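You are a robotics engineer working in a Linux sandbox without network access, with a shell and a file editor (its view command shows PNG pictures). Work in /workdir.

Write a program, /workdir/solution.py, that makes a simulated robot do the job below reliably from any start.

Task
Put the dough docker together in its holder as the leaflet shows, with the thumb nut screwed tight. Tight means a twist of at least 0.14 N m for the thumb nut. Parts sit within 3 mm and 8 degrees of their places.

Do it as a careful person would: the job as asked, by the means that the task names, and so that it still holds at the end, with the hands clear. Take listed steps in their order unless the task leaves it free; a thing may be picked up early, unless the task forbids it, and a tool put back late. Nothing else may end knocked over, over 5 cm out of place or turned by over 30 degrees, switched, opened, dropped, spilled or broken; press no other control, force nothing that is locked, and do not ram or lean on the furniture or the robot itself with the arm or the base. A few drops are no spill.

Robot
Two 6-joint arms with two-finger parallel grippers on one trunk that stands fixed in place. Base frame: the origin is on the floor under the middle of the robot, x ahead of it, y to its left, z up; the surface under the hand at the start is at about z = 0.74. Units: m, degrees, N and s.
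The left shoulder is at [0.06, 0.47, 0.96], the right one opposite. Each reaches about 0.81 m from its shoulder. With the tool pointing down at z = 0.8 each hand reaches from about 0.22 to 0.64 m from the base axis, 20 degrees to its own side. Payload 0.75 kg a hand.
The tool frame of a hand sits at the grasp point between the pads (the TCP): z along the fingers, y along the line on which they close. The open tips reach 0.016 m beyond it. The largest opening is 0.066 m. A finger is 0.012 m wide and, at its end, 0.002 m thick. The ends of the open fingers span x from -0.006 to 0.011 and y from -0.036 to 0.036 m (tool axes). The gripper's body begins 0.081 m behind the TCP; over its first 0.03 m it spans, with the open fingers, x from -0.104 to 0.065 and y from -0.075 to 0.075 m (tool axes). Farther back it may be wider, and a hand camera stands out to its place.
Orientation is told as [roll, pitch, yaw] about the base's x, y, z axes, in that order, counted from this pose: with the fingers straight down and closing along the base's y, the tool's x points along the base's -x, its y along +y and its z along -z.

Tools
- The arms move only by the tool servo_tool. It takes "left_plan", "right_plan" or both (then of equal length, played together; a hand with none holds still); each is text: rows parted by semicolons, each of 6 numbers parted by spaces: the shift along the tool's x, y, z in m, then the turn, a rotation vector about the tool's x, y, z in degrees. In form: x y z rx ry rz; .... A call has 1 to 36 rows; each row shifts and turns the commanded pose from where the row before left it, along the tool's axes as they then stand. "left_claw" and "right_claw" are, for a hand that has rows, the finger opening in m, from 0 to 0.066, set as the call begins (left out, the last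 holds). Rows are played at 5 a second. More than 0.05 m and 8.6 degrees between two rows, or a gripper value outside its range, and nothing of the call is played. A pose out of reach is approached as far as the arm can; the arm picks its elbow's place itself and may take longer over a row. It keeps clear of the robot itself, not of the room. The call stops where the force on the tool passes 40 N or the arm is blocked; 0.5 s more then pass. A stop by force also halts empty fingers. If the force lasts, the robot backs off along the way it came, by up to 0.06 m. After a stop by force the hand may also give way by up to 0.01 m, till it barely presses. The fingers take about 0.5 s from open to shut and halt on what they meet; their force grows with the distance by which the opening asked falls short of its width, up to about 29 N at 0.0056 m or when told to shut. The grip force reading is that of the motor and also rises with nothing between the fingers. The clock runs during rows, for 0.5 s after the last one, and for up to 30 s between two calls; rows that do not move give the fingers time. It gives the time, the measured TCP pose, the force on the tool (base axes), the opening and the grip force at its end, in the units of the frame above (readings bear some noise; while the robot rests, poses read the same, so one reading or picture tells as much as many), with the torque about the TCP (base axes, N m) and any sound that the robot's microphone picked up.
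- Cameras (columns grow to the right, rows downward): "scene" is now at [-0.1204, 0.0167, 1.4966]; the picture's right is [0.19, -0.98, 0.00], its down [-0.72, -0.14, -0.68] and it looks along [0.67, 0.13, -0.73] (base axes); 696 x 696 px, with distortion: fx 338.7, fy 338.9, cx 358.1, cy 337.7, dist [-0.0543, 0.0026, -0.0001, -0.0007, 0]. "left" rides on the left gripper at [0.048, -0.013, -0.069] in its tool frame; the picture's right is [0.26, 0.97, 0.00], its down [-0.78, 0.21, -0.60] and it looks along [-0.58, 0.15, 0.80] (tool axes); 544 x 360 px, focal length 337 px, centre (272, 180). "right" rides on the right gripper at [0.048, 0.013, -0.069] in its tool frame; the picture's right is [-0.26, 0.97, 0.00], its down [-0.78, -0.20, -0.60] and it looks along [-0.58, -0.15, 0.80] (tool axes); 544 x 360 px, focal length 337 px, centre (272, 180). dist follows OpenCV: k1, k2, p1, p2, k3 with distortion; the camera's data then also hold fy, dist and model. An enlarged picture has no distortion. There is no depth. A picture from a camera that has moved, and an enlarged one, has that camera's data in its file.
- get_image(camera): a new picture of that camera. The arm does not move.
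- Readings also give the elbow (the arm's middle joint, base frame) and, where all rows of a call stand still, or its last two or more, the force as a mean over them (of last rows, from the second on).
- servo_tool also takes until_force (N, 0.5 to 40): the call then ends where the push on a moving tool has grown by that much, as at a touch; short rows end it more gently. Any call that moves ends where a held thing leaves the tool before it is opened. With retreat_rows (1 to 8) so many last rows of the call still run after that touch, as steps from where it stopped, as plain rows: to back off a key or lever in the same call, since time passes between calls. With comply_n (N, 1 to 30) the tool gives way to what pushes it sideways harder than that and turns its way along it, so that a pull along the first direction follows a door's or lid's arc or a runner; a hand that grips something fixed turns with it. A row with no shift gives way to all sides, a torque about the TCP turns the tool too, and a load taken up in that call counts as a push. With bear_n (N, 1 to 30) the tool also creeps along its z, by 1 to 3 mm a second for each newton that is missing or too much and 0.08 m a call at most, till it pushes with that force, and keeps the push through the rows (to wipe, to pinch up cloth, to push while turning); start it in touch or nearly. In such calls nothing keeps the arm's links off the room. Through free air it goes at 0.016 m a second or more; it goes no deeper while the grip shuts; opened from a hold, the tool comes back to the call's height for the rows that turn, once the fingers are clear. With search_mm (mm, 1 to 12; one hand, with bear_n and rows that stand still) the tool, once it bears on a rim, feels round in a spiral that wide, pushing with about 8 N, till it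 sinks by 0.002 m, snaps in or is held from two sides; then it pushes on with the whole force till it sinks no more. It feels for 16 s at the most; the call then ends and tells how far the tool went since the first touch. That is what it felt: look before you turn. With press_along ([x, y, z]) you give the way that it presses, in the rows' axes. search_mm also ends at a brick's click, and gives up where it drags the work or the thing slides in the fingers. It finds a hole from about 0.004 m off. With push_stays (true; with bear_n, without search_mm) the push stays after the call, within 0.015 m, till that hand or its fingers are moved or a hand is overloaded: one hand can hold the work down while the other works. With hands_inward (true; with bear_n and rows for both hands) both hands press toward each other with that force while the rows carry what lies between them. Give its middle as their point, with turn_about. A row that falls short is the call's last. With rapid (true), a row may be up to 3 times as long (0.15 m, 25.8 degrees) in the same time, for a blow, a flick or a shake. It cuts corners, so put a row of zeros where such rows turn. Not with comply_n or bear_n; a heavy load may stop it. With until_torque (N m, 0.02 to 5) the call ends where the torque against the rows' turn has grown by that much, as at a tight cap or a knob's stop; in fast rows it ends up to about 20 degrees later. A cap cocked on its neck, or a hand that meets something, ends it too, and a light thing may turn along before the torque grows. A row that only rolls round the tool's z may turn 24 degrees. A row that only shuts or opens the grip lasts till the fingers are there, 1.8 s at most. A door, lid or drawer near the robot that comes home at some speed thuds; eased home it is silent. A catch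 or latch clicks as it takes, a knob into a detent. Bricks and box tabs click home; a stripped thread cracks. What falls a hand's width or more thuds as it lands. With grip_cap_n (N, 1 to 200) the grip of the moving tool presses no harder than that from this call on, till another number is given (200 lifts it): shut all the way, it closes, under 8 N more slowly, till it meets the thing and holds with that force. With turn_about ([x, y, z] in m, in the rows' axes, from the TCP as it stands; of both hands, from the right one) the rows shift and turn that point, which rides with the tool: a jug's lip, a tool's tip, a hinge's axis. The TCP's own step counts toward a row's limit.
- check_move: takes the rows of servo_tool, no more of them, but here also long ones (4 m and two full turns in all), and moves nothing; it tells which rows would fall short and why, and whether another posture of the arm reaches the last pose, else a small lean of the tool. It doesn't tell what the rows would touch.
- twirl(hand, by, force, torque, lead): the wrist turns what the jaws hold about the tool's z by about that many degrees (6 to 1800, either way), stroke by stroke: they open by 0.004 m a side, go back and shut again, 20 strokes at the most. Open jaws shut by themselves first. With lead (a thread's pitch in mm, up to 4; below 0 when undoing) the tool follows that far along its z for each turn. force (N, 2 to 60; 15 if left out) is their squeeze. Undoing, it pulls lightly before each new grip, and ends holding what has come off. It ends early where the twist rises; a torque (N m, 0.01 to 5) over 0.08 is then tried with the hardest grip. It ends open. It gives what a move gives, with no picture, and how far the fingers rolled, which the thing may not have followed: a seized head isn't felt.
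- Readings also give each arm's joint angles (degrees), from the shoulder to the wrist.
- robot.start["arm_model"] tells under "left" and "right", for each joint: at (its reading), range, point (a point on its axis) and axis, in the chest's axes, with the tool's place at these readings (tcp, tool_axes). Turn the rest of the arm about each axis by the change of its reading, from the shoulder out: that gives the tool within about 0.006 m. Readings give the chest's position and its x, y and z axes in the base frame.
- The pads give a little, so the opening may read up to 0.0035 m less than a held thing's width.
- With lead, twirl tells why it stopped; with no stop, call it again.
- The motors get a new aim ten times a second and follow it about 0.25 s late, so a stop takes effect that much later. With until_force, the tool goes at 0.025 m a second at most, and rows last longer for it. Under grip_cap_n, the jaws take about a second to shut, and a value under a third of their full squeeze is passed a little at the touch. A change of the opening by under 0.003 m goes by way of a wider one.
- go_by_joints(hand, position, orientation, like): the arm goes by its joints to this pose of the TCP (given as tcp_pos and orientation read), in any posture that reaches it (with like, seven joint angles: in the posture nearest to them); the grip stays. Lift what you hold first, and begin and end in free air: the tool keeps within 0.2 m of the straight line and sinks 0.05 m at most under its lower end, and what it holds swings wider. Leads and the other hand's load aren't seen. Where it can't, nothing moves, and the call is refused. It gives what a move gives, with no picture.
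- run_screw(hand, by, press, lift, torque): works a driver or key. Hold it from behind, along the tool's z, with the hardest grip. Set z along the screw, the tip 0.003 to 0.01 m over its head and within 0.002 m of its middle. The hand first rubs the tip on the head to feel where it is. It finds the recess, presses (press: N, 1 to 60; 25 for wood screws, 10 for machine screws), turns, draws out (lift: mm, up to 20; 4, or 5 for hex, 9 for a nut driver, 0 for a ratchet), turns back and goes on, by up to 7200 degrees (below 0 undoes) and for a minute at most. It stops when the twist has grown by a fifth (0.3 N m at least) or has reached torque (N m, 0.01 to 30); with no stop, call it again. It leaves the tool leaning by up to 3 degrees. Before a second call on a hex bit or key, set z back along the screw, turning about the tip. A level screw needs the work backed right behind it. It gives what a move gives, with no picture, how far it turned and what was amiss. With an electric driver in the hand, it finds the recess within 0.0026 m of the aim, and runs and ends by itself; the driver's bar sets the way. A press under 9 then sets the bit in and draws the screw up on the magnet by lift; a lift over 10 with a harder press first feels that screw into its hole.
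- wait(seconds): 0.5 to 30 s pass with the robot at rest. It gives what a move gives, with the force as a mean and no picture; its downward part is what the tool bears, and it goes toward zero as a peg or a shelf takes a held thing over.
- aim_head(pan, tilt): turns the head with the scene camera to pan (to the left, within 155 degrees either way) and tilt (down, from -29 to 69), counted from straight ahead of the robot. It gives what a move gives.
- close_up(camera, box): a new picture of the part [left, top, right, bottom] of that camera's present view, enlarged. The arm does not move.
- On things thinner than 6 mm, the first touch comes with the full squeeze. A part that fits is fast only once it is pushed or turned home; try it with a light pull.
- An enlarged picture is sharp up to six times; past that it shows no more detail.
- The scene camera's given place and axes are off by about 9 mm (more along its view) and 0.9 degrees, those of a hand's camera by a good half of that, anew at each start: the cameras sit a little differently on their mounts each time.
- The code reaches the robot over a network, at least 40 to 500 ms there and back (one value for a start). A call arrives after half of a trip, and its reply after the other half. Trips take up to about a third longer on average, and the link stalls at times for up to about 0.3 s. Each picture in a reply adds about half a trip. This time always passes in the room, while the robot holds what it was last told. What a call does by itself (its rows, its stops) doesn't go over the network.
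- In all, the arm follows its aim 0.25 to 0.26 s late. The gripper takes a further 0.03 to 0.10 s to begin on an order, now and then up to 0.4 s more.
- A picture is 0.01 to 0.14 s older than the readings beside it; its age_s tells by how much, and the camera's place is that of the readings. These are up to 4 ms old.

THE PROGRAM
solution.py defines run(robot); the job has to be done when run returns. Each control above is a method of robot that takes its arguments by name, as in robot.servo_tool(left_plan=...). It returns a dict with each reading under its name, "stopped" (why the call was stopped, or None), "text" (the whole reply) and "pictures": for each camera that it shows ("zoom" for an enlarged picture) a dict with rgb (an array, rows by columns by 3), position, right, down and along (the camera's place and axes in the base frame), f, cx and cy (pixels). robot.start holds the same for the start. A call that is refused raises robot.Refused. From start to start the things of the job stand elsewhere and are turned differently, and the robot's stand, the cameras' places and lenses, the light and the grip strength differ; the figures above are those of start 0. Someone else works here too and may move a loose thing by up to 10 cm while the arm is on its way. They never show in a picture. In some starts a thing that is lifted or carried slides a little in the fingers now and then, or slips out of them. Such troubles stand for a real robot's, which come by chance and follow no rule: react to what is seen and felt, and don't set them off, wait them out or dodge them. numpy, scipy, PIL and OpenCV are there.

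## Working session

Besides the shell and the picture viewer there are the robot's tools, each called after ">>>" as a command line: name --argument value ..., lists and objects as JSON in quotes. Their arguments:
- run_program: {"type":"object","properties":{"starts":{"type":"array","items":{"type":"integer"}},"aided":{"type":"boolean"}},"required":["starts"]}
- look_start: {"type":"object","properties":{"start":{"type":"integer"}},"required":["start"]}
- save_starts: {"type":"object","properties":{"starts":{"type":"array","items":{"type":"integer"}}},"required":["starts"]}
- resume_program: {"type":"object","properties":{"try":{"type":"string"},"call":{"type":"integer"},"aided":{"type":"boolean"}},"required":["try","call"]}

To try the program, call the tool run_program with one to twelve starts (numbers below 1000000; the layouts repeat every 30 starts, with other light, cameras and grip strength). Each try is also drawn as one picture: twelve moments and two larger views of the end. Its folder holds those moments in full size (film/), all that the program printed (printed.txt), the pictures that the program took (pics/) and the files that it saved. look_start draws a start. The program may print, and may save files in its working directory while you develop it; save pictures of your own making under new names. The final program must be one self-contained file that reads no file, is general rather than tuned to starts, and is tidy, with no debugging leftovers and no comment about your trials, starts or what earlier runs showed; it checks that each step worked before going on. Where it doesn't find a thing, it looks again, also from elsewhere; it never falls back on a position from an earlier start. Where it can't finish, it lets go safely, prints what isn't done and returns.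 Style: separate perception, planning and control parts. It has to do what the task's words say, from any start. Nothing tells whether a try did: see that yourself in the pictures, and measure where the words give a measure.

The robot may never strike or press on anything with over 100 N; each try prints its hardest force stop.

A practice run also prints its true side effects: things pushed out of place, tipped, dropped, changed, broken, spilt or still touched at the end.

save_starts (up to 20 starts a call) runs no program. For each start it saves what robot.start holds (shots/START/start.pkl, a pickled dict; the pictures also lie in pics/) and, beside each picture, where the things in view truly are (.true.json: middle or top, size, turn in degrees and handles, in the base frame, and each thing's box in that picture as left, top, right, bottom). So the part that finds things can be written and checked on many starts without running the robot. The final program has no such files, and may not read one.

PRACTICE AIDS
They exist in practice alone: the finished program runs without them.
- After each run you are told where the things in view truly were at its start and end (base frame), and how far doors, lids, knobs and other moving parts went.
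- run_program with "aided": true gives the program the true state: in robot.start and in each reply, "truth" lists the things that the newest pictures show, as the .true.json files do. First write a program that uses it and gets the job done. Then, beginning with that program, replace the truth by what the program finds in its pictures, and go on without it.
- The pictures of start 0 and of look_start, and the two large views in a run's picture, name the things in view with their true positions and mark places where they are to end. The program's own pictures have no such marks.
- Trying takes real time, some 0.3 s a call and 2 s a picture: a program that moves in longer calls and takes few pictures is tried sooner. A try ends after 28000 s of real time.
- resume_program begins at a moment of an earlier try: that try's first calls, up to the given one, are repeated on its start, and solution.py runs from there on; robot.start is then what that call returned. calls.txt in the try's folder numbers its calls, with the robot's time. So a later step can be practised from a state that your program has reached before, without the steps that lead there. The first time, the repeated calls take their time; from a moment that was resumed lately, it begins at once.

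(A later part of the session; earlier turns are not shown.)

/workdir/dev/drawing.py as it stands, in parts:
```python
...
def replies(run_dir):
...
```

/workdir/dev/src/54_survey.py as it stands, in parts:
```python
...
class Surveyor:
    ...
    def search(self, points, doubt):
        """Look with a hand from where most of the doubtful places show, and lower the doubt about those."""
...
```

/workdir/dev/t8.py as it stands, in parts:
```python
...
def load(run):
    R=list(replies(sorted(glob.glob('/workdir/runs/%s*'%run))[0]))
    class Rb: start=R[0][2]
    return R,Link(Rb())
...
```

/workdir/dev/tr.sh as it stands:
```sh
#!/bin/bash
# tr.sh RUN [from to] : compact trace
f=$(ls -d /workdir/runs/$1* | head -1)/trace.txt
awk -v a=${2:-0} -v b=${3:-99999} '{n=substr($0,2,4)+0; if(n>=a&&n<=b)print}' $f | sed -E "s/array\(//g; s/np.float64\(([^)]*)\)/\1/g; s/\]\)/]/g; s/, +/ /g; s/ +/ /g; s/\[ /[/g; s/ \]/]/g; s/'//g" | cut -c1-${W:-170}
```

```bash
cd /workdir && W=260 dev/tr.sh 019_start0
```

```text
[4 8.0] before 0.0 [-0.3 0.5 -0.6] lag [-0.2 -0.2 0.2 -0.1 -0.4 -0.5]
[5 9.1] before -0.03 [-2.2 -2.2 -1.4] lag [0.1 -0.1 -0.4 0. 0.3 0.1]
[6 10.5] before 0.0 [-0.8 0.4 -0.3] lag [0.2 -2.1 -0.7 -0.1 0.1 0.3]
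[7 11.8] before -0.03 [0. -0.3 -0.2] lag [0.3 -0.2 0.3 -0.2 -0.4 0.3]
[15 21.1] touch 0.754 [452.3 333.9 756.4] 13.8 lag [0.2 0. 0.4 0.4 -0.2 -0.5]
[16 22.4] STOP stopped in row 4 (left hand): the torque grew by the amount asked; the commanded pose is now the measured one F [-1.1 -0.9 4.3] T [-0.22 -0.06 -0.05]
[16 22.4] stopped the left arm fell short: stopped in row 4 (left hand): the torque grew by the amount asked; the commanded pose is now the measured one [452.4 333.8 756.5]
[17 24.3] after 0.0 [1.2 0.2 4.8] lag [-0. -1.2 -0.9 0.1 0.7 -0.1]
[18 25.7] after -0.03 [3. -0.6 7.1] lag [-0.2 0.9 0. 0.1 0.1 0.1]
[19 27.1] after 0.0 [3.2 -0.3 4.8] lag [-0.2 -1.7 -0.2 -0.4 0.1 0.5]
[20 28.4] after -0.03 [3.1 -1.8 5.9] lag [-0.1 0.7 0.1 -0.3 0.2 0.5]
[22 30.6] synced 0.0 [-0.9 1.5 -2.2] lag [0.1 -2.2 -1. -0. 0.6 0.]
[23 31.9] synced -0.03 [-0.1 -0.5 0.8] lag [-0.2 -0. 0.2 0. -0.4 0.]
[24 33.3] synced 0.0 [-0.6 -0.8 -1.8] lag [-0.1 -2.5 -0.4 0.4 -0. -0.1]
[25 34.7] synced -0.03 [0.5 0. -1.9] lag [0.2 -0.5 0.4 0.1 -0.3 -0.]
```

```bash
cd /workdir && cat > /tmp/p.py <<'E'
import re,glob,numpy as np
def nums(s): return [float(x) for x in re.findall(r'-?\d+\.\d*|-?\d+',s)]
for f in sorted(glob.glob('runs/01[67]*/trace.txt')):
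    L=[re.sub(r'np.float64|array','',l[13:]) for l in open(f)]
    print(f)
    for i,l in enumerate(L):
        if '=== part' in l and 'pin wheel' in l:
            m=re.search(r'heading (\S+) tilt (\S+) station (\S+)',l);h,t,s=map(float,m.groups());pos=nums(l.split('wheel')[1])[:2]
            fits=[];grip=None;ax=None;inh=None;miss=None;F=None
            for k in L[i+1:]:
                if '===' in k: break
                if ' axle ' in k: ax=nums(k)[3:5]
                if 'fit pin wheel' in k and 'None' not in k and ax is not None:
                    v=nums(k)
                    if grip is None: fits.append(v)
                    elif inh is None: inh=v
                if ('miss' in k or 'eased' in k) and grip is None: miss=nums(k)
                if 'grip pin' in k: grip=nums(k)[0]
            if inh is None: continue
            def res(v,a): a=np.radians(a);return np.round([v[0]*np.cos(a)+v[1]*np.sin(a),-v[0]*np.sin(a)+v[1]*np.cos(a)],1)
            print(pos,'t',t,'up1',res(fits[0][4:6],h),'up2',res(fits[-1][4:6],h),'dz2',fits[-1][3],'pinoff',round((fits[-1][6]-h-90+15)%30-15),'miss',res(miss,h),miss[2],'F',miss[5],'w',grip,'| inhand d',res(inh[1:3],s),inh[3],'tilt',res(np.array(inh[4:6])-ax,s))
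E
python3 /tmp/p.py
cat > /tmp/q.py <<'E'
import pickle,glob,numpy as np
from scipy.spatial.transform import Rotation
rows=[]
for d in sorted(glob.glob('runs/017*')):
    f=open(d+'/replies.pkl','rb')
    for n in range(480):
        try: name,a,r=pickle.load(f)
        except EOFError: break
        if name!='servo_tool' or isinstance(r,str): continue
        h='left' if 'left_plan' in a else 'right'
        R=Rotation.from_euler('xyz',r[h+'_orientation'],degrees=True).as_matrix()
        if r[h+'_tcp_pos'][2]>0.85: rows.append((np.degrees(np.arccos(R[2,2])),*r[h+'_torque'],*r[h+'_force']))
rows=np.array(rows)
for lo,hi in((0,10),(10,22),(22,32),(32,60)):
    s=rows[(rows[:,0]>=lo)&(rows[:,0]<hi)];print(lo,hi,len(s),s[:,1:].std(0).round(3),np.abs(s[:,3]).max())
E
python3 /tmp/q.py
```

```text
runs/016_start0/trace.txt
[507.5, 427.4] t 20.0 up1 [0.3 0.3] up2 [1.6 0.8] dz2 -0.0 pinoff 2 miss [ 0.4 -0.3] 0.6 F 0.2 w 55.4 | inhand d [-0.4 -0.3] 0.4 tilt [-0.7  1.6]
[367.0, 415.3] t 20.0 up1 [ 0.5 -1.2] up2 [1.6 0.4] dz2 0.6 pinoff -4 miss [-0.1 -0.1] -0.7 F 1.1 w 55.4 | inhand d [0.9 1.6] -1.4 tilt [-0.9 -1.5]
[541.2, 231.6] t 20.0 up1 [ 0.  -2.6] up2 [-0.  -2.8] dz2 -0.2 pinoff 9 miss [-0.8 -0. ] 0.1 F 5.5 w 55.0 | inhand d [0.4 1.4] -0.5 tilt [-0.6  0.4]
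[450.4, 238.4] t 25.0 up1 [ 0.8 -3.1] up2 [ 3.5 -2.2] dz2 1.0 pinoff -7 miss [ 0.5 -1.1] -0.0 F 2.4 w 55.0 | inhand d [0.2 0.3] -1.6 tilt [-2.8  0.5]
runs/016_start11/trace.txt
[418.2, -15.7] t 20.0 up1 [-3.4  1.5] up2 [-4.3 -0.2] dz2 0.2 pinoff -11 miss [ 0.2 -0.3] -0.8 F 0.8 w 54.5 | inhand d [0.3 0.5] -0.8 tilt [1.  3.1]
[325.9, -68.6] t 20.0 up1 [-2.  -2.1] up2 [-3.1 -2. ] dz2 0.2 pinoff -1 miss [ 0.3 -1.2] -0.2 F 7.6 w 55.4 | inhand d [-0.4  0.9] 0.6 tilt [ 0.  -1.9]
[279.6, -225.0] t 25.0 up1 [-0.3 -0.3] up2 [-2.  -1.4] dz2 -0.3 pinoff 14 miss [1.3 0.6] -0.1 F 10.7 w 54.3 | inhand d [1.7 0.9] 0.1 tilt [1.6 1.6]
[435.8, 76.1] t 30.0 up1 [-1.7  0.8] up2 [0.  1.6] dz2 0.5 pinoff -8 miss [-0.5  0.4] 0.4 F 3.0 w 54.0 | inhand d [-5.1 -0.2] -2.0 tilt [-1.   1.3]
[248.7, 94.5] t 30.0 up1 [2.2 2.8] up2 [3.4 2.8] dz2 0.0 pinoff -12 miss [-0.4  1. ] 1.3 F 9.5 w 54.1 | inhand d [-0.2  1. ] 1.9 tilt [-0.2 -2.6]
runs/016_start2/trace.txt
runs/017_start0/trace.txt
[507.0, 428.2] t 20.0 up1 [0.4 0.3] up2 [1.5 0.4] dz2 -0.5 pinoff 2 miss [ 0.8 -0.1] 0.0 F 1.9 w 55.4 | inhand d [ 0.  -0.4] 0.3 tilt [-0.1  1.8]
[366.7, 416.2] t 20.0 up1 [ 0.4 -1.3] up2 [ 1.  -0.3] dz2 0.2 pinoff -4 miss [-0.5  0.7] -0.3 F 1.0 w 55.4 | inhand d [0.8 0.8] 0.9 tilt [-0.1  0.5]
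[539.4, 230.9] t 20.0 up1 [ 0.  -2.6] up2 [ 0.1 -2.5] dz2 0.6 pinoff 8 miss [-1.2 -0.8] -0.5 F 1.8 w 55.0 | inhand d [ 1.  -0.2] -0.2 tilt [-0.2  1.5]
[450.1, 239.4] t 25.0 up1 [ 0.7 -3.2] up2 [ 3.1 -2.5] dz2 0.4 pinoff -8 miss [1.2 0.3] -0.3 F 3.9 w 55.0 | inhand d [ 0.3 -0.1] -0.4 tilt [-1.3 -0.2]
[229.8, 314.5] t 25.0 up1 [4.6 2.1] up2 [6.  1.7] dz2 -1.6 pinoff -12 miss [1.  0.4] 2.7 F 5.4 w 53.8 | inhand d [-1.6 -0.4] 1.2 tilt [-3.1 -2.5]
runs/017_start14/trace.txt
[454.8, 410.2] t 20.0 up1 [-0.2 -0.5] up2 [1.7 2.1] dz2 -0.2 pinoff -15 miss [1.5 0.2] 0.0 F 1.2 w 53.9 | inhand d [0.4 2.6] -0.9 tilt [-1.6 -1.4]
[347.4, 181.3] t 20.0 up1 [0.1 0. ] up2 [-1.2  1.2] dz2 -1.6 pinoff -10 miss [-0.1  2.4] 1.0 F -1.7 w 54.6 | inhand d [1.5 2.3] 1.0 tilt [-1.7  0.5]
[394.6, 287.9] t 20.0 up1 [-0.6 -0.4] up2 [-3.3 -0.1] dz2 -0.7 pinoff -13 miss [-0.3  0.1] 0.8 F -1.4 w 53.9 | inhand d [-1.4  1.8] 1.3 tilt [ 0.2 -2.5]
[495.2, 507.9] t 20.0 up1 [-0.9 -1.7] up2 [-2.5 -0.4] dz2 -1.0 pinoff -6 miss [0.7 0.1] 0.5 F 1.6 w 55.0 | inhand d [-1.7  2.5] 0.5 tilt [ 1.6 -1.5]
[599.9, 394.9] t 20.0 up1 [-0.6  0. ] up2 [ 2.5 -1.2] dz2 -0.6 pinoff 6 miss [ 0.4 -0.4] 0.2 F 2.4 w 55.0 | inhand d [1.3 2.4] 0.3 tilt [-1.6  1.8]
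[623.6, 246.7] t 25.0 up1 [ 0.1 -1.1] up2 [ 0.1 -1.4] dz2 -1.3 pinoff -14 miss [-0.6 -0.8] 1.5 F -0.5 w 43.6 | inhand d [-1.6  3.9] -3.2 tilt [ 0.1 -0.9]
runs/017_start2/trace.txt
[475.2, 324.1] t 20.0 up1 [-0.5 -0.5] up2 [-0.6 -1.7] dz2 -0.8 pinoff 4 miss [0.1 0.6] -0.0 F 1.9 w 55.3 | inhand d [2.1 0.8] -0.2 tilt [-0.9 -0.6]
[466.8, 248.0] t 20.0 up1 [-0.7 -1.4] up2 [ 1.8 -1.6] dz2 0.3 pinoff -13 miss [ 0.1 -0.5] 0.2 F 1.7 w 53.9 | inhand d [0.5 0.1] -1.6 tilt [-4.  1.]
[272.6, 223.7] t 20.0 up1 [-0.6 -2.1] up2 [-0.6 -1.7] dz2 0.5 pinoff -3 miss [-0.1 -0.3] 0.3 F 1.6 w 55.3 | inhand d [2.  0.8] -0.1 tilt [-1.4  0.3]
[476.6, 427.9] t 20.0 up1 [ 0.3 -0.1] up2 [0.6 0.4] dz2 -0.4 pinoff -8 miss [0.1 0.5] 0.4 F 2.2 w 54.9 | inhand d [-0.3 -0.8] -0.1 tilt [-0.4  0.3]
[585.3, 164.6] t 20.0 up1 [-1.5 -0.5] up2 [-1.  -0.8] dz2 -0.3 pinoff -8 miss [1.  0.2] -1.1 F 1.6 w 54.9 | inhand d [ 0.9 -1.3] -2.0 tilt [1.2 1.2]
[369.1, 166.5] t 25.0 up1 [-1.4  2.4] up2 [0.5 0.2] dz2 -0.7 pinoff 7 miss [ 0.3 -0.2] 1.6 F -0.6 w 54.9 | inhand d [-0.2  1. ] 1.2 tilt [ 0.  -2.1]
0 10 25 [0.032 0.077 0.02  2.485 1.354 0.858] 0.04
10 22 244 [0.057 0.077 0.029 2.621 2.063 1.563] 0.1
22 32 156 [0.051 0.074 0.035 2.265 1.74  1.537] 0.12
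32 60 1 [0. 0. 0. 0. 0. 0.] 0.05
```

```bash
cd /workdir && cat dev/src/26_survey.py; sed -n 60,115p dev/src/22_shapes.py; cat dev/ed.py; cat dev/mock.py
```

```text
# ---- Finding things anywhere on the table ----------------------------------------------

class Chart:
    """A view redrawn as the table seen from straight above; rows run along x and columns along y."""

    LOW, HIGH = vec(0.15, -0.75), vec(0.9, 0.75)

    def __init__(self, view, grain, height):
        self.grain, self.z = grain, TABLE_Z + height
        coarse = self._grid(self.LOW, self.HIGH, 0.02).reshape(-1, 3)
        shown = coarse[in_sight(view, coarse), :2]
        self.low, high = (shown.min(0) - 0.03, shown.max(0) + 0.03) if len(shown) else (self.LOW, self.LOW + 0.1)
        points = self._grid(self.low, high, grain)
        pixels = view.project(points)
        self.valid = view.shows(pixels, 1) & (view.pose.into(points)[..., 2] > 0) & (points[..., 0] > self.LOW[0])
        self.rgb = sample(view.rgb, pixels).astype(np.float32)

    def _grid(self, low, high, grain):
        x, y = np.meshgrid(np.arange(low[0], high[0], grain), np.arange(low[1], high[1], grain), indexing="ij")
        return np.stack([x, y, np.full_like(x, self.z)], -1)

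    def offsets(self, reach):
        """The x and y of a filter's cells about its middle."""
        steps = np.arange(-round(reach / self.grain), round(reach / self.grain) + 1) * self.grain
        return np.meshgrid(steps, steps, indexing="ij")

    @staticmethod
    def filtered(image, kernel):
        return cv2.filter2D(image, -1, (kernel / np.abs(kernel).sum()).astype(np.float32))

    def peaks(self, response, least, spacing, most=12):
        """The places and cells where the response peaks, the strongest first."""
        response = np.where(self.valid, response, 0)
        cells = np.argwhere((response > least) & (response == maximum_filter(response, int(2 * spacing / self.grain))))
        cells = sorted(map(tuple, cells), key=lambda cell: -response[cell])[:most]
        return [(np.r_[self.low + self.grain * vec(*cell), self.z], cell) for cell in cells]

    def standing_out(self, image, inner, outer):
        """By how much a disc exceeds the ring around it, in at least three of the ring's quarters."""
        x, y = self.offsets(outer + 5 * MM)
        radius = np.hypot(x, y)
        ring = (radius > outer) & (radius < outer + 5 * MM)
        quarters = [self.filtered(image, ring & (a * x >= 0) & (b * y >= 0)) for a in (1, -1) for b in (1, -1)]
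        return self.filtered(image, radius < inner) - np.sort(quarters, 0)[2]

    def candidates(self, kind):
        """For each place at which a part of that kind may lie, some poses that it may have."""
        r, g, b = self.rgb.transpose(2, 0, 1)
        light = np.log(self.rgb.max(-1) + 25)
        if kind is WHEEL:
            x, y = self.offsets(kind.radius)
            pins = (np.hypot(x, y) > HUB_RADIUS + 3 * MM) & (np.hypot(x, y) < kind.radius - MM)
            waves = [wave(12 * np.arctan2(y, x)) for wave in (np.cos, np.sin)]
            waves = [self.filtered(light, pins * (wave - wave[pins].mean())) for wave in waves]
            spread = np.sqrt(np.maximum(self.filtered(light ** 2, pins) - self.filtered(light, pins) ** 2, 0))
            return [[Pose(place, rot_z((np.arctan2(waves[1][cell], waves[0][cell]) + half) / 12)) for half in (0, np.pi)]
                    for place, cell in self.peaks(np.hypot(*waves) / (spread + 0.02), 0.4, 0.03)]
        if kind is NUT:
            peaks = self.peaks(self.standing_out(-light, 12 * MM, 21 * MM), 0.5, 0.02)
            return [[Pose(place, rot_z(k * kind.period / 5)) for k in range(5)] for place, _ in peaks]
        colour = (r - np.maximum(g, b) if kind is BUSH else b - r) / (r + g + b + 60)
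        return [[Pose(place)] for place, _ in self.peaks(self.standing_out(colour, kind.radius, kind.radius + 6 * MM), 0.06, 0.02)]


def holder_guesses(view):
    """Poses at which the holder's dark plate may lie, the likeliest first."""
    chart = Chart(view, 3 * MM, 8 * MM)
    dark = -np.log(chart.rgb.max(-1) + 25)
    x, y = chart.offsets(0.15)
    found = []
    for yaw in np.arange(0, 180, 10) * DEG:
        u, v = x * np.cos(yaw) + y * np.sin(yaw), y * np.cos(yaw) - x * np.sin(yaw)
        inside = [chart.filtered(dark, (np.abs(u - k * 0.075) < 0.036) & (np.abs(v) < 0.03)) for k in (-1, 0, 1)]
        around = [chart.filtered(dark, (np.abs(s * u - 0.135) < 0.012) & (np.abs(v) < 0.03)) for s in (1, -1)]
        around += [chart.filtered(dark, (np.abs(s * v - 0.052) < 0.01) & (np.abs(u) < 0.11)) for s in (1, -1)]
        response = np.min(inside, 0) - np.sort(around, 0)[2]
        found += [(response[cell], place, yaw) for place, cell in chart.peaks(response, 0.15, 0.05, 3)]
    return [Pose(vec(*place[:2], TABLE_Z), rot_z(yaw + half)) @ Pose(-79.5 * MM * EX)
            for _, place, yaw in sorted(found, key=lambda item: -item[0])[:4] for half in (0, np.pi)]


def fit_holder(view, guesses, doubt, tilt_doubt):
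    def fitter(pose):
        return fit_outline([view], holder_shape, "shade", pose, [doubt] * 3 + [tilt_doubt, tilt_doubt, 0.1],
                           vec(8, 5, 3, 2, 1.5) * MM, hidden=behind_fingers, tolerance=0.8 * MM)
    return best_fit(slide_outline(view, holder_shape, "shade", guesses, doubt, 1.5 * MM, behind_fingers), fitter)


def fit_leaflet(view, holder):
    """The leaflet stands behind the holder and faces the robot."""
    def fitter(pose):
        return fit_outline([view], leaflet_shape, "grey", pose, (0.05, 0.05, 0.005, 0.01, 0.03, 0.1),
                           vec(15, 10, 6, 4) * MM, tolerance=2 * MM)
    guesses = [Pose(holder.p + vec(0.22, aside, 0), rot_z(yaw * DEG)) for aside in (-0.15, 0, 0.15) for yaw in range(-15, 16, 5)]
    return best_fit(slide_outline(view, leaflet_shape, "grey", guesses, 0.1, 4 * MM, faint=4), fitter, 0.92)


def on_table(view, pose, height=0.0):
    """The upright pose that lies on the same line of sight, so high above the table."""
    ray = pose.p - view.pose.p
    return Pose(view.pose.p + ray * (TABLE_Z + height - view.pose.p[2]) / ray[2], rot_z(pose.yaw))


def spot_parts(view, solids):
    """The parts that a view shows on the table where the solids do not hide them, each with its fit's support."""
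    chart, spotted = Chart(view, MM, 8 * MM), []
    for kind in KINDS:
        shape = part_shape(kind)

        def fitter(pose):
            return fit_outline([view], shape, kind.channel, pose, vec(6 * MM, 6 * MM, 8 * MM, 0.04, 0.04, 0.15),
                               vec(2, 1.5, 1, 1) * MM, hidden=behind_fingers, tolerance=0.5 * MM)

        for guesses in chart.candidates(kind):
            if not in_sight(view, guesses[0].p[None], solids)[0]:
                continue
            guesses = [on_table(view, guess, kind.height / 2) for guess in guesses]
            fit = best_fit(slide_outline(view, shape, kind.channel, guesses, 8 * MM, 0.7 * MM, behind_fingers), fitter, 0.8, 3)
            if fit.support > RECOGNISED:
                spotted.append((fit.support, Part(kind, on_table(view, fit.pose, kind.height / 2))))
    return spotted


def distinct(spotted):
    """The parts, the best seen first, without those that were spotted twice."""
    parts = []
    for _, part in sorted(spotted, key=lambda item: -item[0]):
        if all(norm(part.pose.p - other.pose.p) > 18 * MM for other in parts):
            parts.append(part)
    return parts
    out = radial(angles)
    points = (NUT.radius - NUT_FLUTE * (1 - np.cos(8 * angles)) / 2)[:, None] * out
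    tangents = unit(np.roll(points, -1, 0) - np.roll(points, 1, 0))
    shoulder = Outline.of(points - 0.35 * MM * out + (NUT.height / 2 - NUT_DOME) * UP, tangents, out, -1, "rim")
    foot = Outline.of(points - 0.1 * MM * out - (NUT.height / 2 - 0.3 * MM) * UP, tangents, out, -1, "foot")
    return Outline.joined([facing(shoulder, eye, -1, -0.15), facing(foot, eye, 0.3)])


def axle_shape(bare):
    """The axle's tip, with so much of its length bare; the origin lies in the tip's face."""
    def shape(eye):
        shoulder = -AXLE_CONE * UP
        edges = [circle(AXLE_FACE_RADIUS, 0.0, 32, 0, "face"),
                 facing(circle(AXLE_RADIUS, -AXLE_CONE, 32, 0, "cone"), eye, 0.0)]
        if (eye[2] > np.hypot(eye[0], eye[1]) * AXLE_CONE / (AXLE_RADIUS - AXLE_FACE_RADIUS)):
            edges[1] = circle(AXLE_RADIUS, -AXLE_CONE, 32, 0, "cone")
        edges.append(rod_sides(shoulder - MM * UP, -min(bare, 0.04) * UP, AXLE_RADIUS, AXLE_RADIUS, eye, 14, 0, "flanks"))
        return Outline.joined(edges)
    return shape


def box_edges(low, high, eye, spacing, group):
    """The far top edges and the near bottom edges of a dark box."""
    edges = []
    for axis, side in itertools.product((0, 1), (-1, 1)):
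        outward = side * np.eye(3)[axis]
        a, b = low.copy(), high.copy()
        a[axis] = b[axis] = high[axis] if side > 0 else low[axis]
        a[2] = b[2] = low[2] if (eye - a) @ outward > 0 else high[2]
        edges.append(line(a + 0.08 * (b - a), b - 0.08 * (b - a), outward, int(norm(b - a) / spacing) + 2, -1, group))
    return Outline.joined(edges)


def holder_shape(eye):
    """The holder's plate with its screws, and the frame in it; the origin is on the table under the axle."""
    edges = [box_edges(vec(-35, -35, 0.5) * MM, vec(196, 35, 10) * MM, eye, 5 * MM, "plate"),
             rod_sides(vec(95, 0, 111) * MM, vec(152, 0, 111) * MM, 12.5 * MM, 12.5 * MM, eye, 16, -1, "handle"),
             rod_sides(vec(0, 0, 120) * MM, vec(0, 0, 180) * MM, AXLE_RADIUS, AXLE_RADIUS, eye, 10, 0, "axle")]
    for u, v in itertools.product((-24.5, 187.5), (-27, 27)):
        screw = circle(3.3 * MM, 12.5 * MM, 10, 1, "screws")
        screw.points = screw.points + vec(u, v, 0) * MM
        edges.append(screw)
    return Outline.joined(edges)


def leaflet_shape(eye):
    """The sheet's edges; the origin lies in the middle of its foot, with x pointing away from the robot."""
    side, rise = LEAFLET_WIDTH / 2 * EY, LEAFLET_HEIGHT * rot_y(LEAFLET_LEAN)[:, 2]
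    foot = 3 * MM * UP
    return Outline.joined([line(foot - 0.95 * side, foot + 0.95 * side, -rise, 40, 1, "foot"),
                           line(foot + rise - 0.95 * side, foot + rise + 0.95 * side, rise, 40, 1, "top")] +
                          [line(foot + s + 0.05 * rise, foot + s + 0.95 * rise, s, 30, 1, "sides") for s in (side, -side)])


def part_shape(kind):
    return wheel_shape if kind is WHEEL else nut_shape if kind is NUT else ring_shape(kind)
def sub(p,*pairs):
    p='/workdir/dev/src/'+p;s=open(p).read()
    for a,b in pairs:
        assert s.count(a)==1,(p,s.count(a),a)
        s=s.replace(a,b)
    open(p,'w').write(s)
def between(p,a,b,new):
    """replace from the start of a up to (not including) b; b=None: to the end"""
    p='/workdir/dev/src/'+p;s=open(p).read();assert s.count(a)==1,(p,s.count(a),a)
    i=s.index(a);j=len(s) if b is None else s.index(b,i+1)
    open(p,'w').write(s[:i]+new+s[j:])
"""mock.py LAYOUTS [-v]: kinematic mock of the robot, perfect perception; finds logic errors, planning failures, tight clearances."""
import sys,glob,pickle,json,time
args=[a for a in sys.argv[1:] if not a.startswith('-')]; VERB='-v' in sys.argv
exec(''.join(open(f).read() for f in sorted(glob.glob('/workdir/dev/src/*.py'))))
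np.set_printoptions(precision=4, suppress=True, linewidth=200); cv2.setNumThreads(1)
def mm(v): return np.round(np.asarray(v) / MM, 1)
def dg(v): return np.round(np.asarray(v) / DEG, 1)
def show(*a,**k): pass
def note(*a):
    if VERB or str(a[0]).startswith(('TROUBLE','STOP','!!')): print('[%4d %6.1f]'%(M.n,M.t),*a,flush=True)
LEAF={0:(215,-13,-4),1:(210,49,1),2:(222,-15,0),3:(200,-52,1),4:(218,-43,1),5:(193,15,3),6:(215,11,0),7:(212,-5,5),8:(190,52,0),9:(207,-148,8),17:(215,-60,0)}
class Mock:
    class Refused(Exception): pass
    def __init__(s,k):
        s.start=S=pickle.load(open(f'/workdir/shots/{k}/start.pkl','rb'))
        T=json.load(open(f'/workdir/shots/{k}/pics/000_scene.true.json'))['things'];F=[t for t in T if t['name']=='docker frame'][0]['centre']
        H=Pose(vec(F[0],F[1]+.096,.74),rot_z(-90*DEG));l=LEAF.get(k,(205,0,0))
        s.W=World(H,Pose(H.p+vec(l[0],l[1],0)*MM,rot_z(l[2]*DEG)),[Part(kd,Pose(vec(*t['centre']),rot_z(t['yaw']*DEG))) for t in T for kd in KINDS if kd.name==t['name']])
        for kd in KINDS:
            while s.W.missing(kd)>0:
                p=Part(kd,Pose(H.p+vec(*np.random.uniform((-.15,-.25),(.1,.25)),kd.height/2)))
                if min(x.distance(p.pose.p.copy()) for x in s.W.solids())>kd.radius+.03: s.W.parts.append(p)
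        s.r=dict(S);s.n=0;s.t=0;s.pics=0;s.K={h:Kinematics(S['arm_model'][h],vec(*S['chest position'])) for h in HANDS}
        s.cmd={h:s.pose(h) for h in HANDS};s.q={h:s.K[h].inverse(s.cmd[h]) for h in HANDS};s.held={h:None for h in HANDS};s.stack=[];s.drag=None;s.worst=1;s.turns=0
    def pose(s,h): return Pose(vec(*s.r[h+'_tcp_pos']),Rotation.from_euler('xyz',s.r[h+'_orientation'],degrees=True).as_matrix()@TOOL_DOWN)
    def move(s,h):
        c=s.K[h].inverse(s.cmd[h]);old=s.pose(h)
        reach=norm((s.cmd[h].p-s.K[h].shoulder)[:2])
        f=vec(.17,-.2,.25,.2,.15,.2)*DEG;b=vec(-.17,-.3-4.45*reach,-.55,-.2,-.45,-.2)*DEG
        s.q[h]=np.clip(s.q[h],c-f,c-b);p=s.K[h].forward(s.q[h])
        if c[2]<3*DEG or c[1]>83*DEG or abs(c[5])>175*DEG or abs(c[3])>170*DEG: note('!! limit',h,dg(c))
        s.r[h+'_force']=[0,0,0]
        if s.held[h]:
            pen=TABLE_Z+s.held[h][0].kind.height/2-(p@s.held[h][1]).p[2]
            if pen>0: p=p.shifted(pen*UP);s.r[h+'_force']=[0,0,pen*1700]
        s.r[h+'_tcp_pos']=p.p.tolist();s.r[h+'_orientation']=Rotation.from_matrix(p.R@TOOL_DOWN).as_euler('xyz',degrees=True).tolist()
        if s.held[h]:
            part=s.held[h][0];part.pose=p@s.held[h][1]
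            if part.kind is NUT and norm((part.pose.p-s.W.tip)[:2])<.003 and part.foot[2]<s.W.tip[2]:
                s.turns-=wrap((p@old.inverse()).yaw)/2/np.pi;part.pose=Pose(s.W.tip+(8-min(s.turns,10.7))*MM*UP,part.pose.R)
        sp=hand_spheres(s.r[h+'_width']);pts=p.out(sp[:,:3])
        for part in s.W.parts:
            if s.held[h] and part is s.held[h][0]: continue
            for side in (1,-1):
              for e in (1,-1):
                c=FINGER_END+side*(FULL_OPENING/2+MM)*EY+e*4.9*MM*EX
                if norm((old.out(c)-part.pose.p)[:2])<(17 if part.kind is NUT else 3)*MM and old.out(c)[2]<part.pose.p[2]+part.kind.height/2-2*MM and s.r[h+'_width']>.06: part.pose=part.pose.shifted((p.out(c)-old.out(c))*vec(1,1,0))
        room=min((x.distance(pts)-sp[:,3]).min() for x in s.W.fixtures(max(len(s.stack)-1,0)))
        if room<0: note('!! hand in fixture',h,mm(room),mm(p.p))
        s.worst=min(s.worst,room)
    def reply(s):
        s.n+=1;s.t+=.3;return dict(s.r,time=s.t,stopped=None,text='',pictures={})
    def go_by_joints(s,hand,position,orientation,like=None):
        s.cmd[hand]=Pose(vec(*position),Rotation.from_euler('xyz',orientation,degrees=True).as_matrix()@TOOL_DOWN);s.move(hand);s.t+=1;return s.reply()
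    def wait(s,seconds): s.t+=seconds;return s.reply()
    def servo_tool(s,**k):
        for h in HANDS:
            if h+'_plan' not in k: continue
            if h+'_claw' in k:
                w=k[h+'_claw'];p=s.pose(h)
                if w<.01:
                    for part in s.W.parts+s.stack:
                        if norm(p.into(part.pose.p)-vec(.002,0,.011))<.012 and not s.held[h]: s.held[h]=(part,p.inverse()@part.pose)
                    w=s.held[h][0].kind.grip_width-.001 if s.held[h] else 0
                elif s.held[h]:
                    part=s.held[h][0];s.held[h]=None
                    if norm((part.pose.p-s.W.tip)[:2])<.002:
                        if part in s.W.parts: s.W.parts.remove(part);s.stack.append(part)
                        if part.kind is not NUT: part.pose=Pose(s.W.holder.p+(stack_height(len(s.stack))-part.kind.height/2)*UP,part.pose.R)
                    else:
                        note('put',mm(part.foot));part.pose=Pose(vec(*part.pose.p[:2],TABLE_Z+part.kind.height/2),rot_z(part.pose.yaw))
                s.r[h+'_width']=w
            rows=k[h+'_plan'].split(';');assert len(rows)<=36
            for row in rows:
                x=np.array(row.split(),float);assert norm(x[:3])<=.05 and norm(x[3:])<=8.6,x
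                s.cmd[h]=s.cmd[h]@Pose(x[:3],turn(x[3:]*DEG));s.move(h);s.t+=.2
                if 'until_torque' in k and s.turns>10.7: s.cmd[h]=s.pose(h);return dict(s.reply(),stopped='torque')
            s.t+=.5
        return s.reply()
def _locate(self,kind,guess,doubt,yaw_known=True,hidden=None):
    M.pics+=1;M.t+=.4
    c=[p for p in M.W.parts+M.stack if p.kind is kind and norm(p.pose.p-guess.p)<doubt*1.3]
    if not c: return None
    p=min(c,key=lambda p:norm(p.pose.p-guess.p)).pose
    o=self.outlook(self.arm.pose);px=o.project(p.p)
    if not o.shows(px,kind.radius*o.scale(p.p)*.5): note('!! out of view',kind.name,px)
    return p
def _tip(self,guess,doubt,bare):
    M.pics+=1;M.t+=.4;o=self.outlook(self.arm.pose);px=o.project(M.W.tip)
    if not o.shows(px,20): note('!! tip out of view',px)
    return Pose(M.W.tip)
def _survey(self):
    self.work(None);w=self.world;w.holder,w.leaflet=M.W.holder,M.W.leaflet;self.work(None)
    w.parts=[Part(p.kind,p.pose.shifted(np.random.normal(size=3)*vec(3,3,0)*MM)) for p in M.W.parts];M.t+=25;M.pics+=15
HandCamera.locate,HandCamera.locate_tip,HandCamera.calibrate,Surveyor.survey=_locate,_tip,lambda s:True,_survey
if __name__=='__main__':
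  for k in map(int,args):
    np.random.seed(k);M=Mock(k);t0=time.time()
    try: run(M)
    except Trouble as e: print('FAILED',e)
    print(k,'stack',len(M.stack),'turns',round(M.turns,1),'calls',M.n,'pics',M.pics,'sim',round(M.t),'cpu',round(time.time()-t0),'least room',mm(M.worst),flush=True)
```

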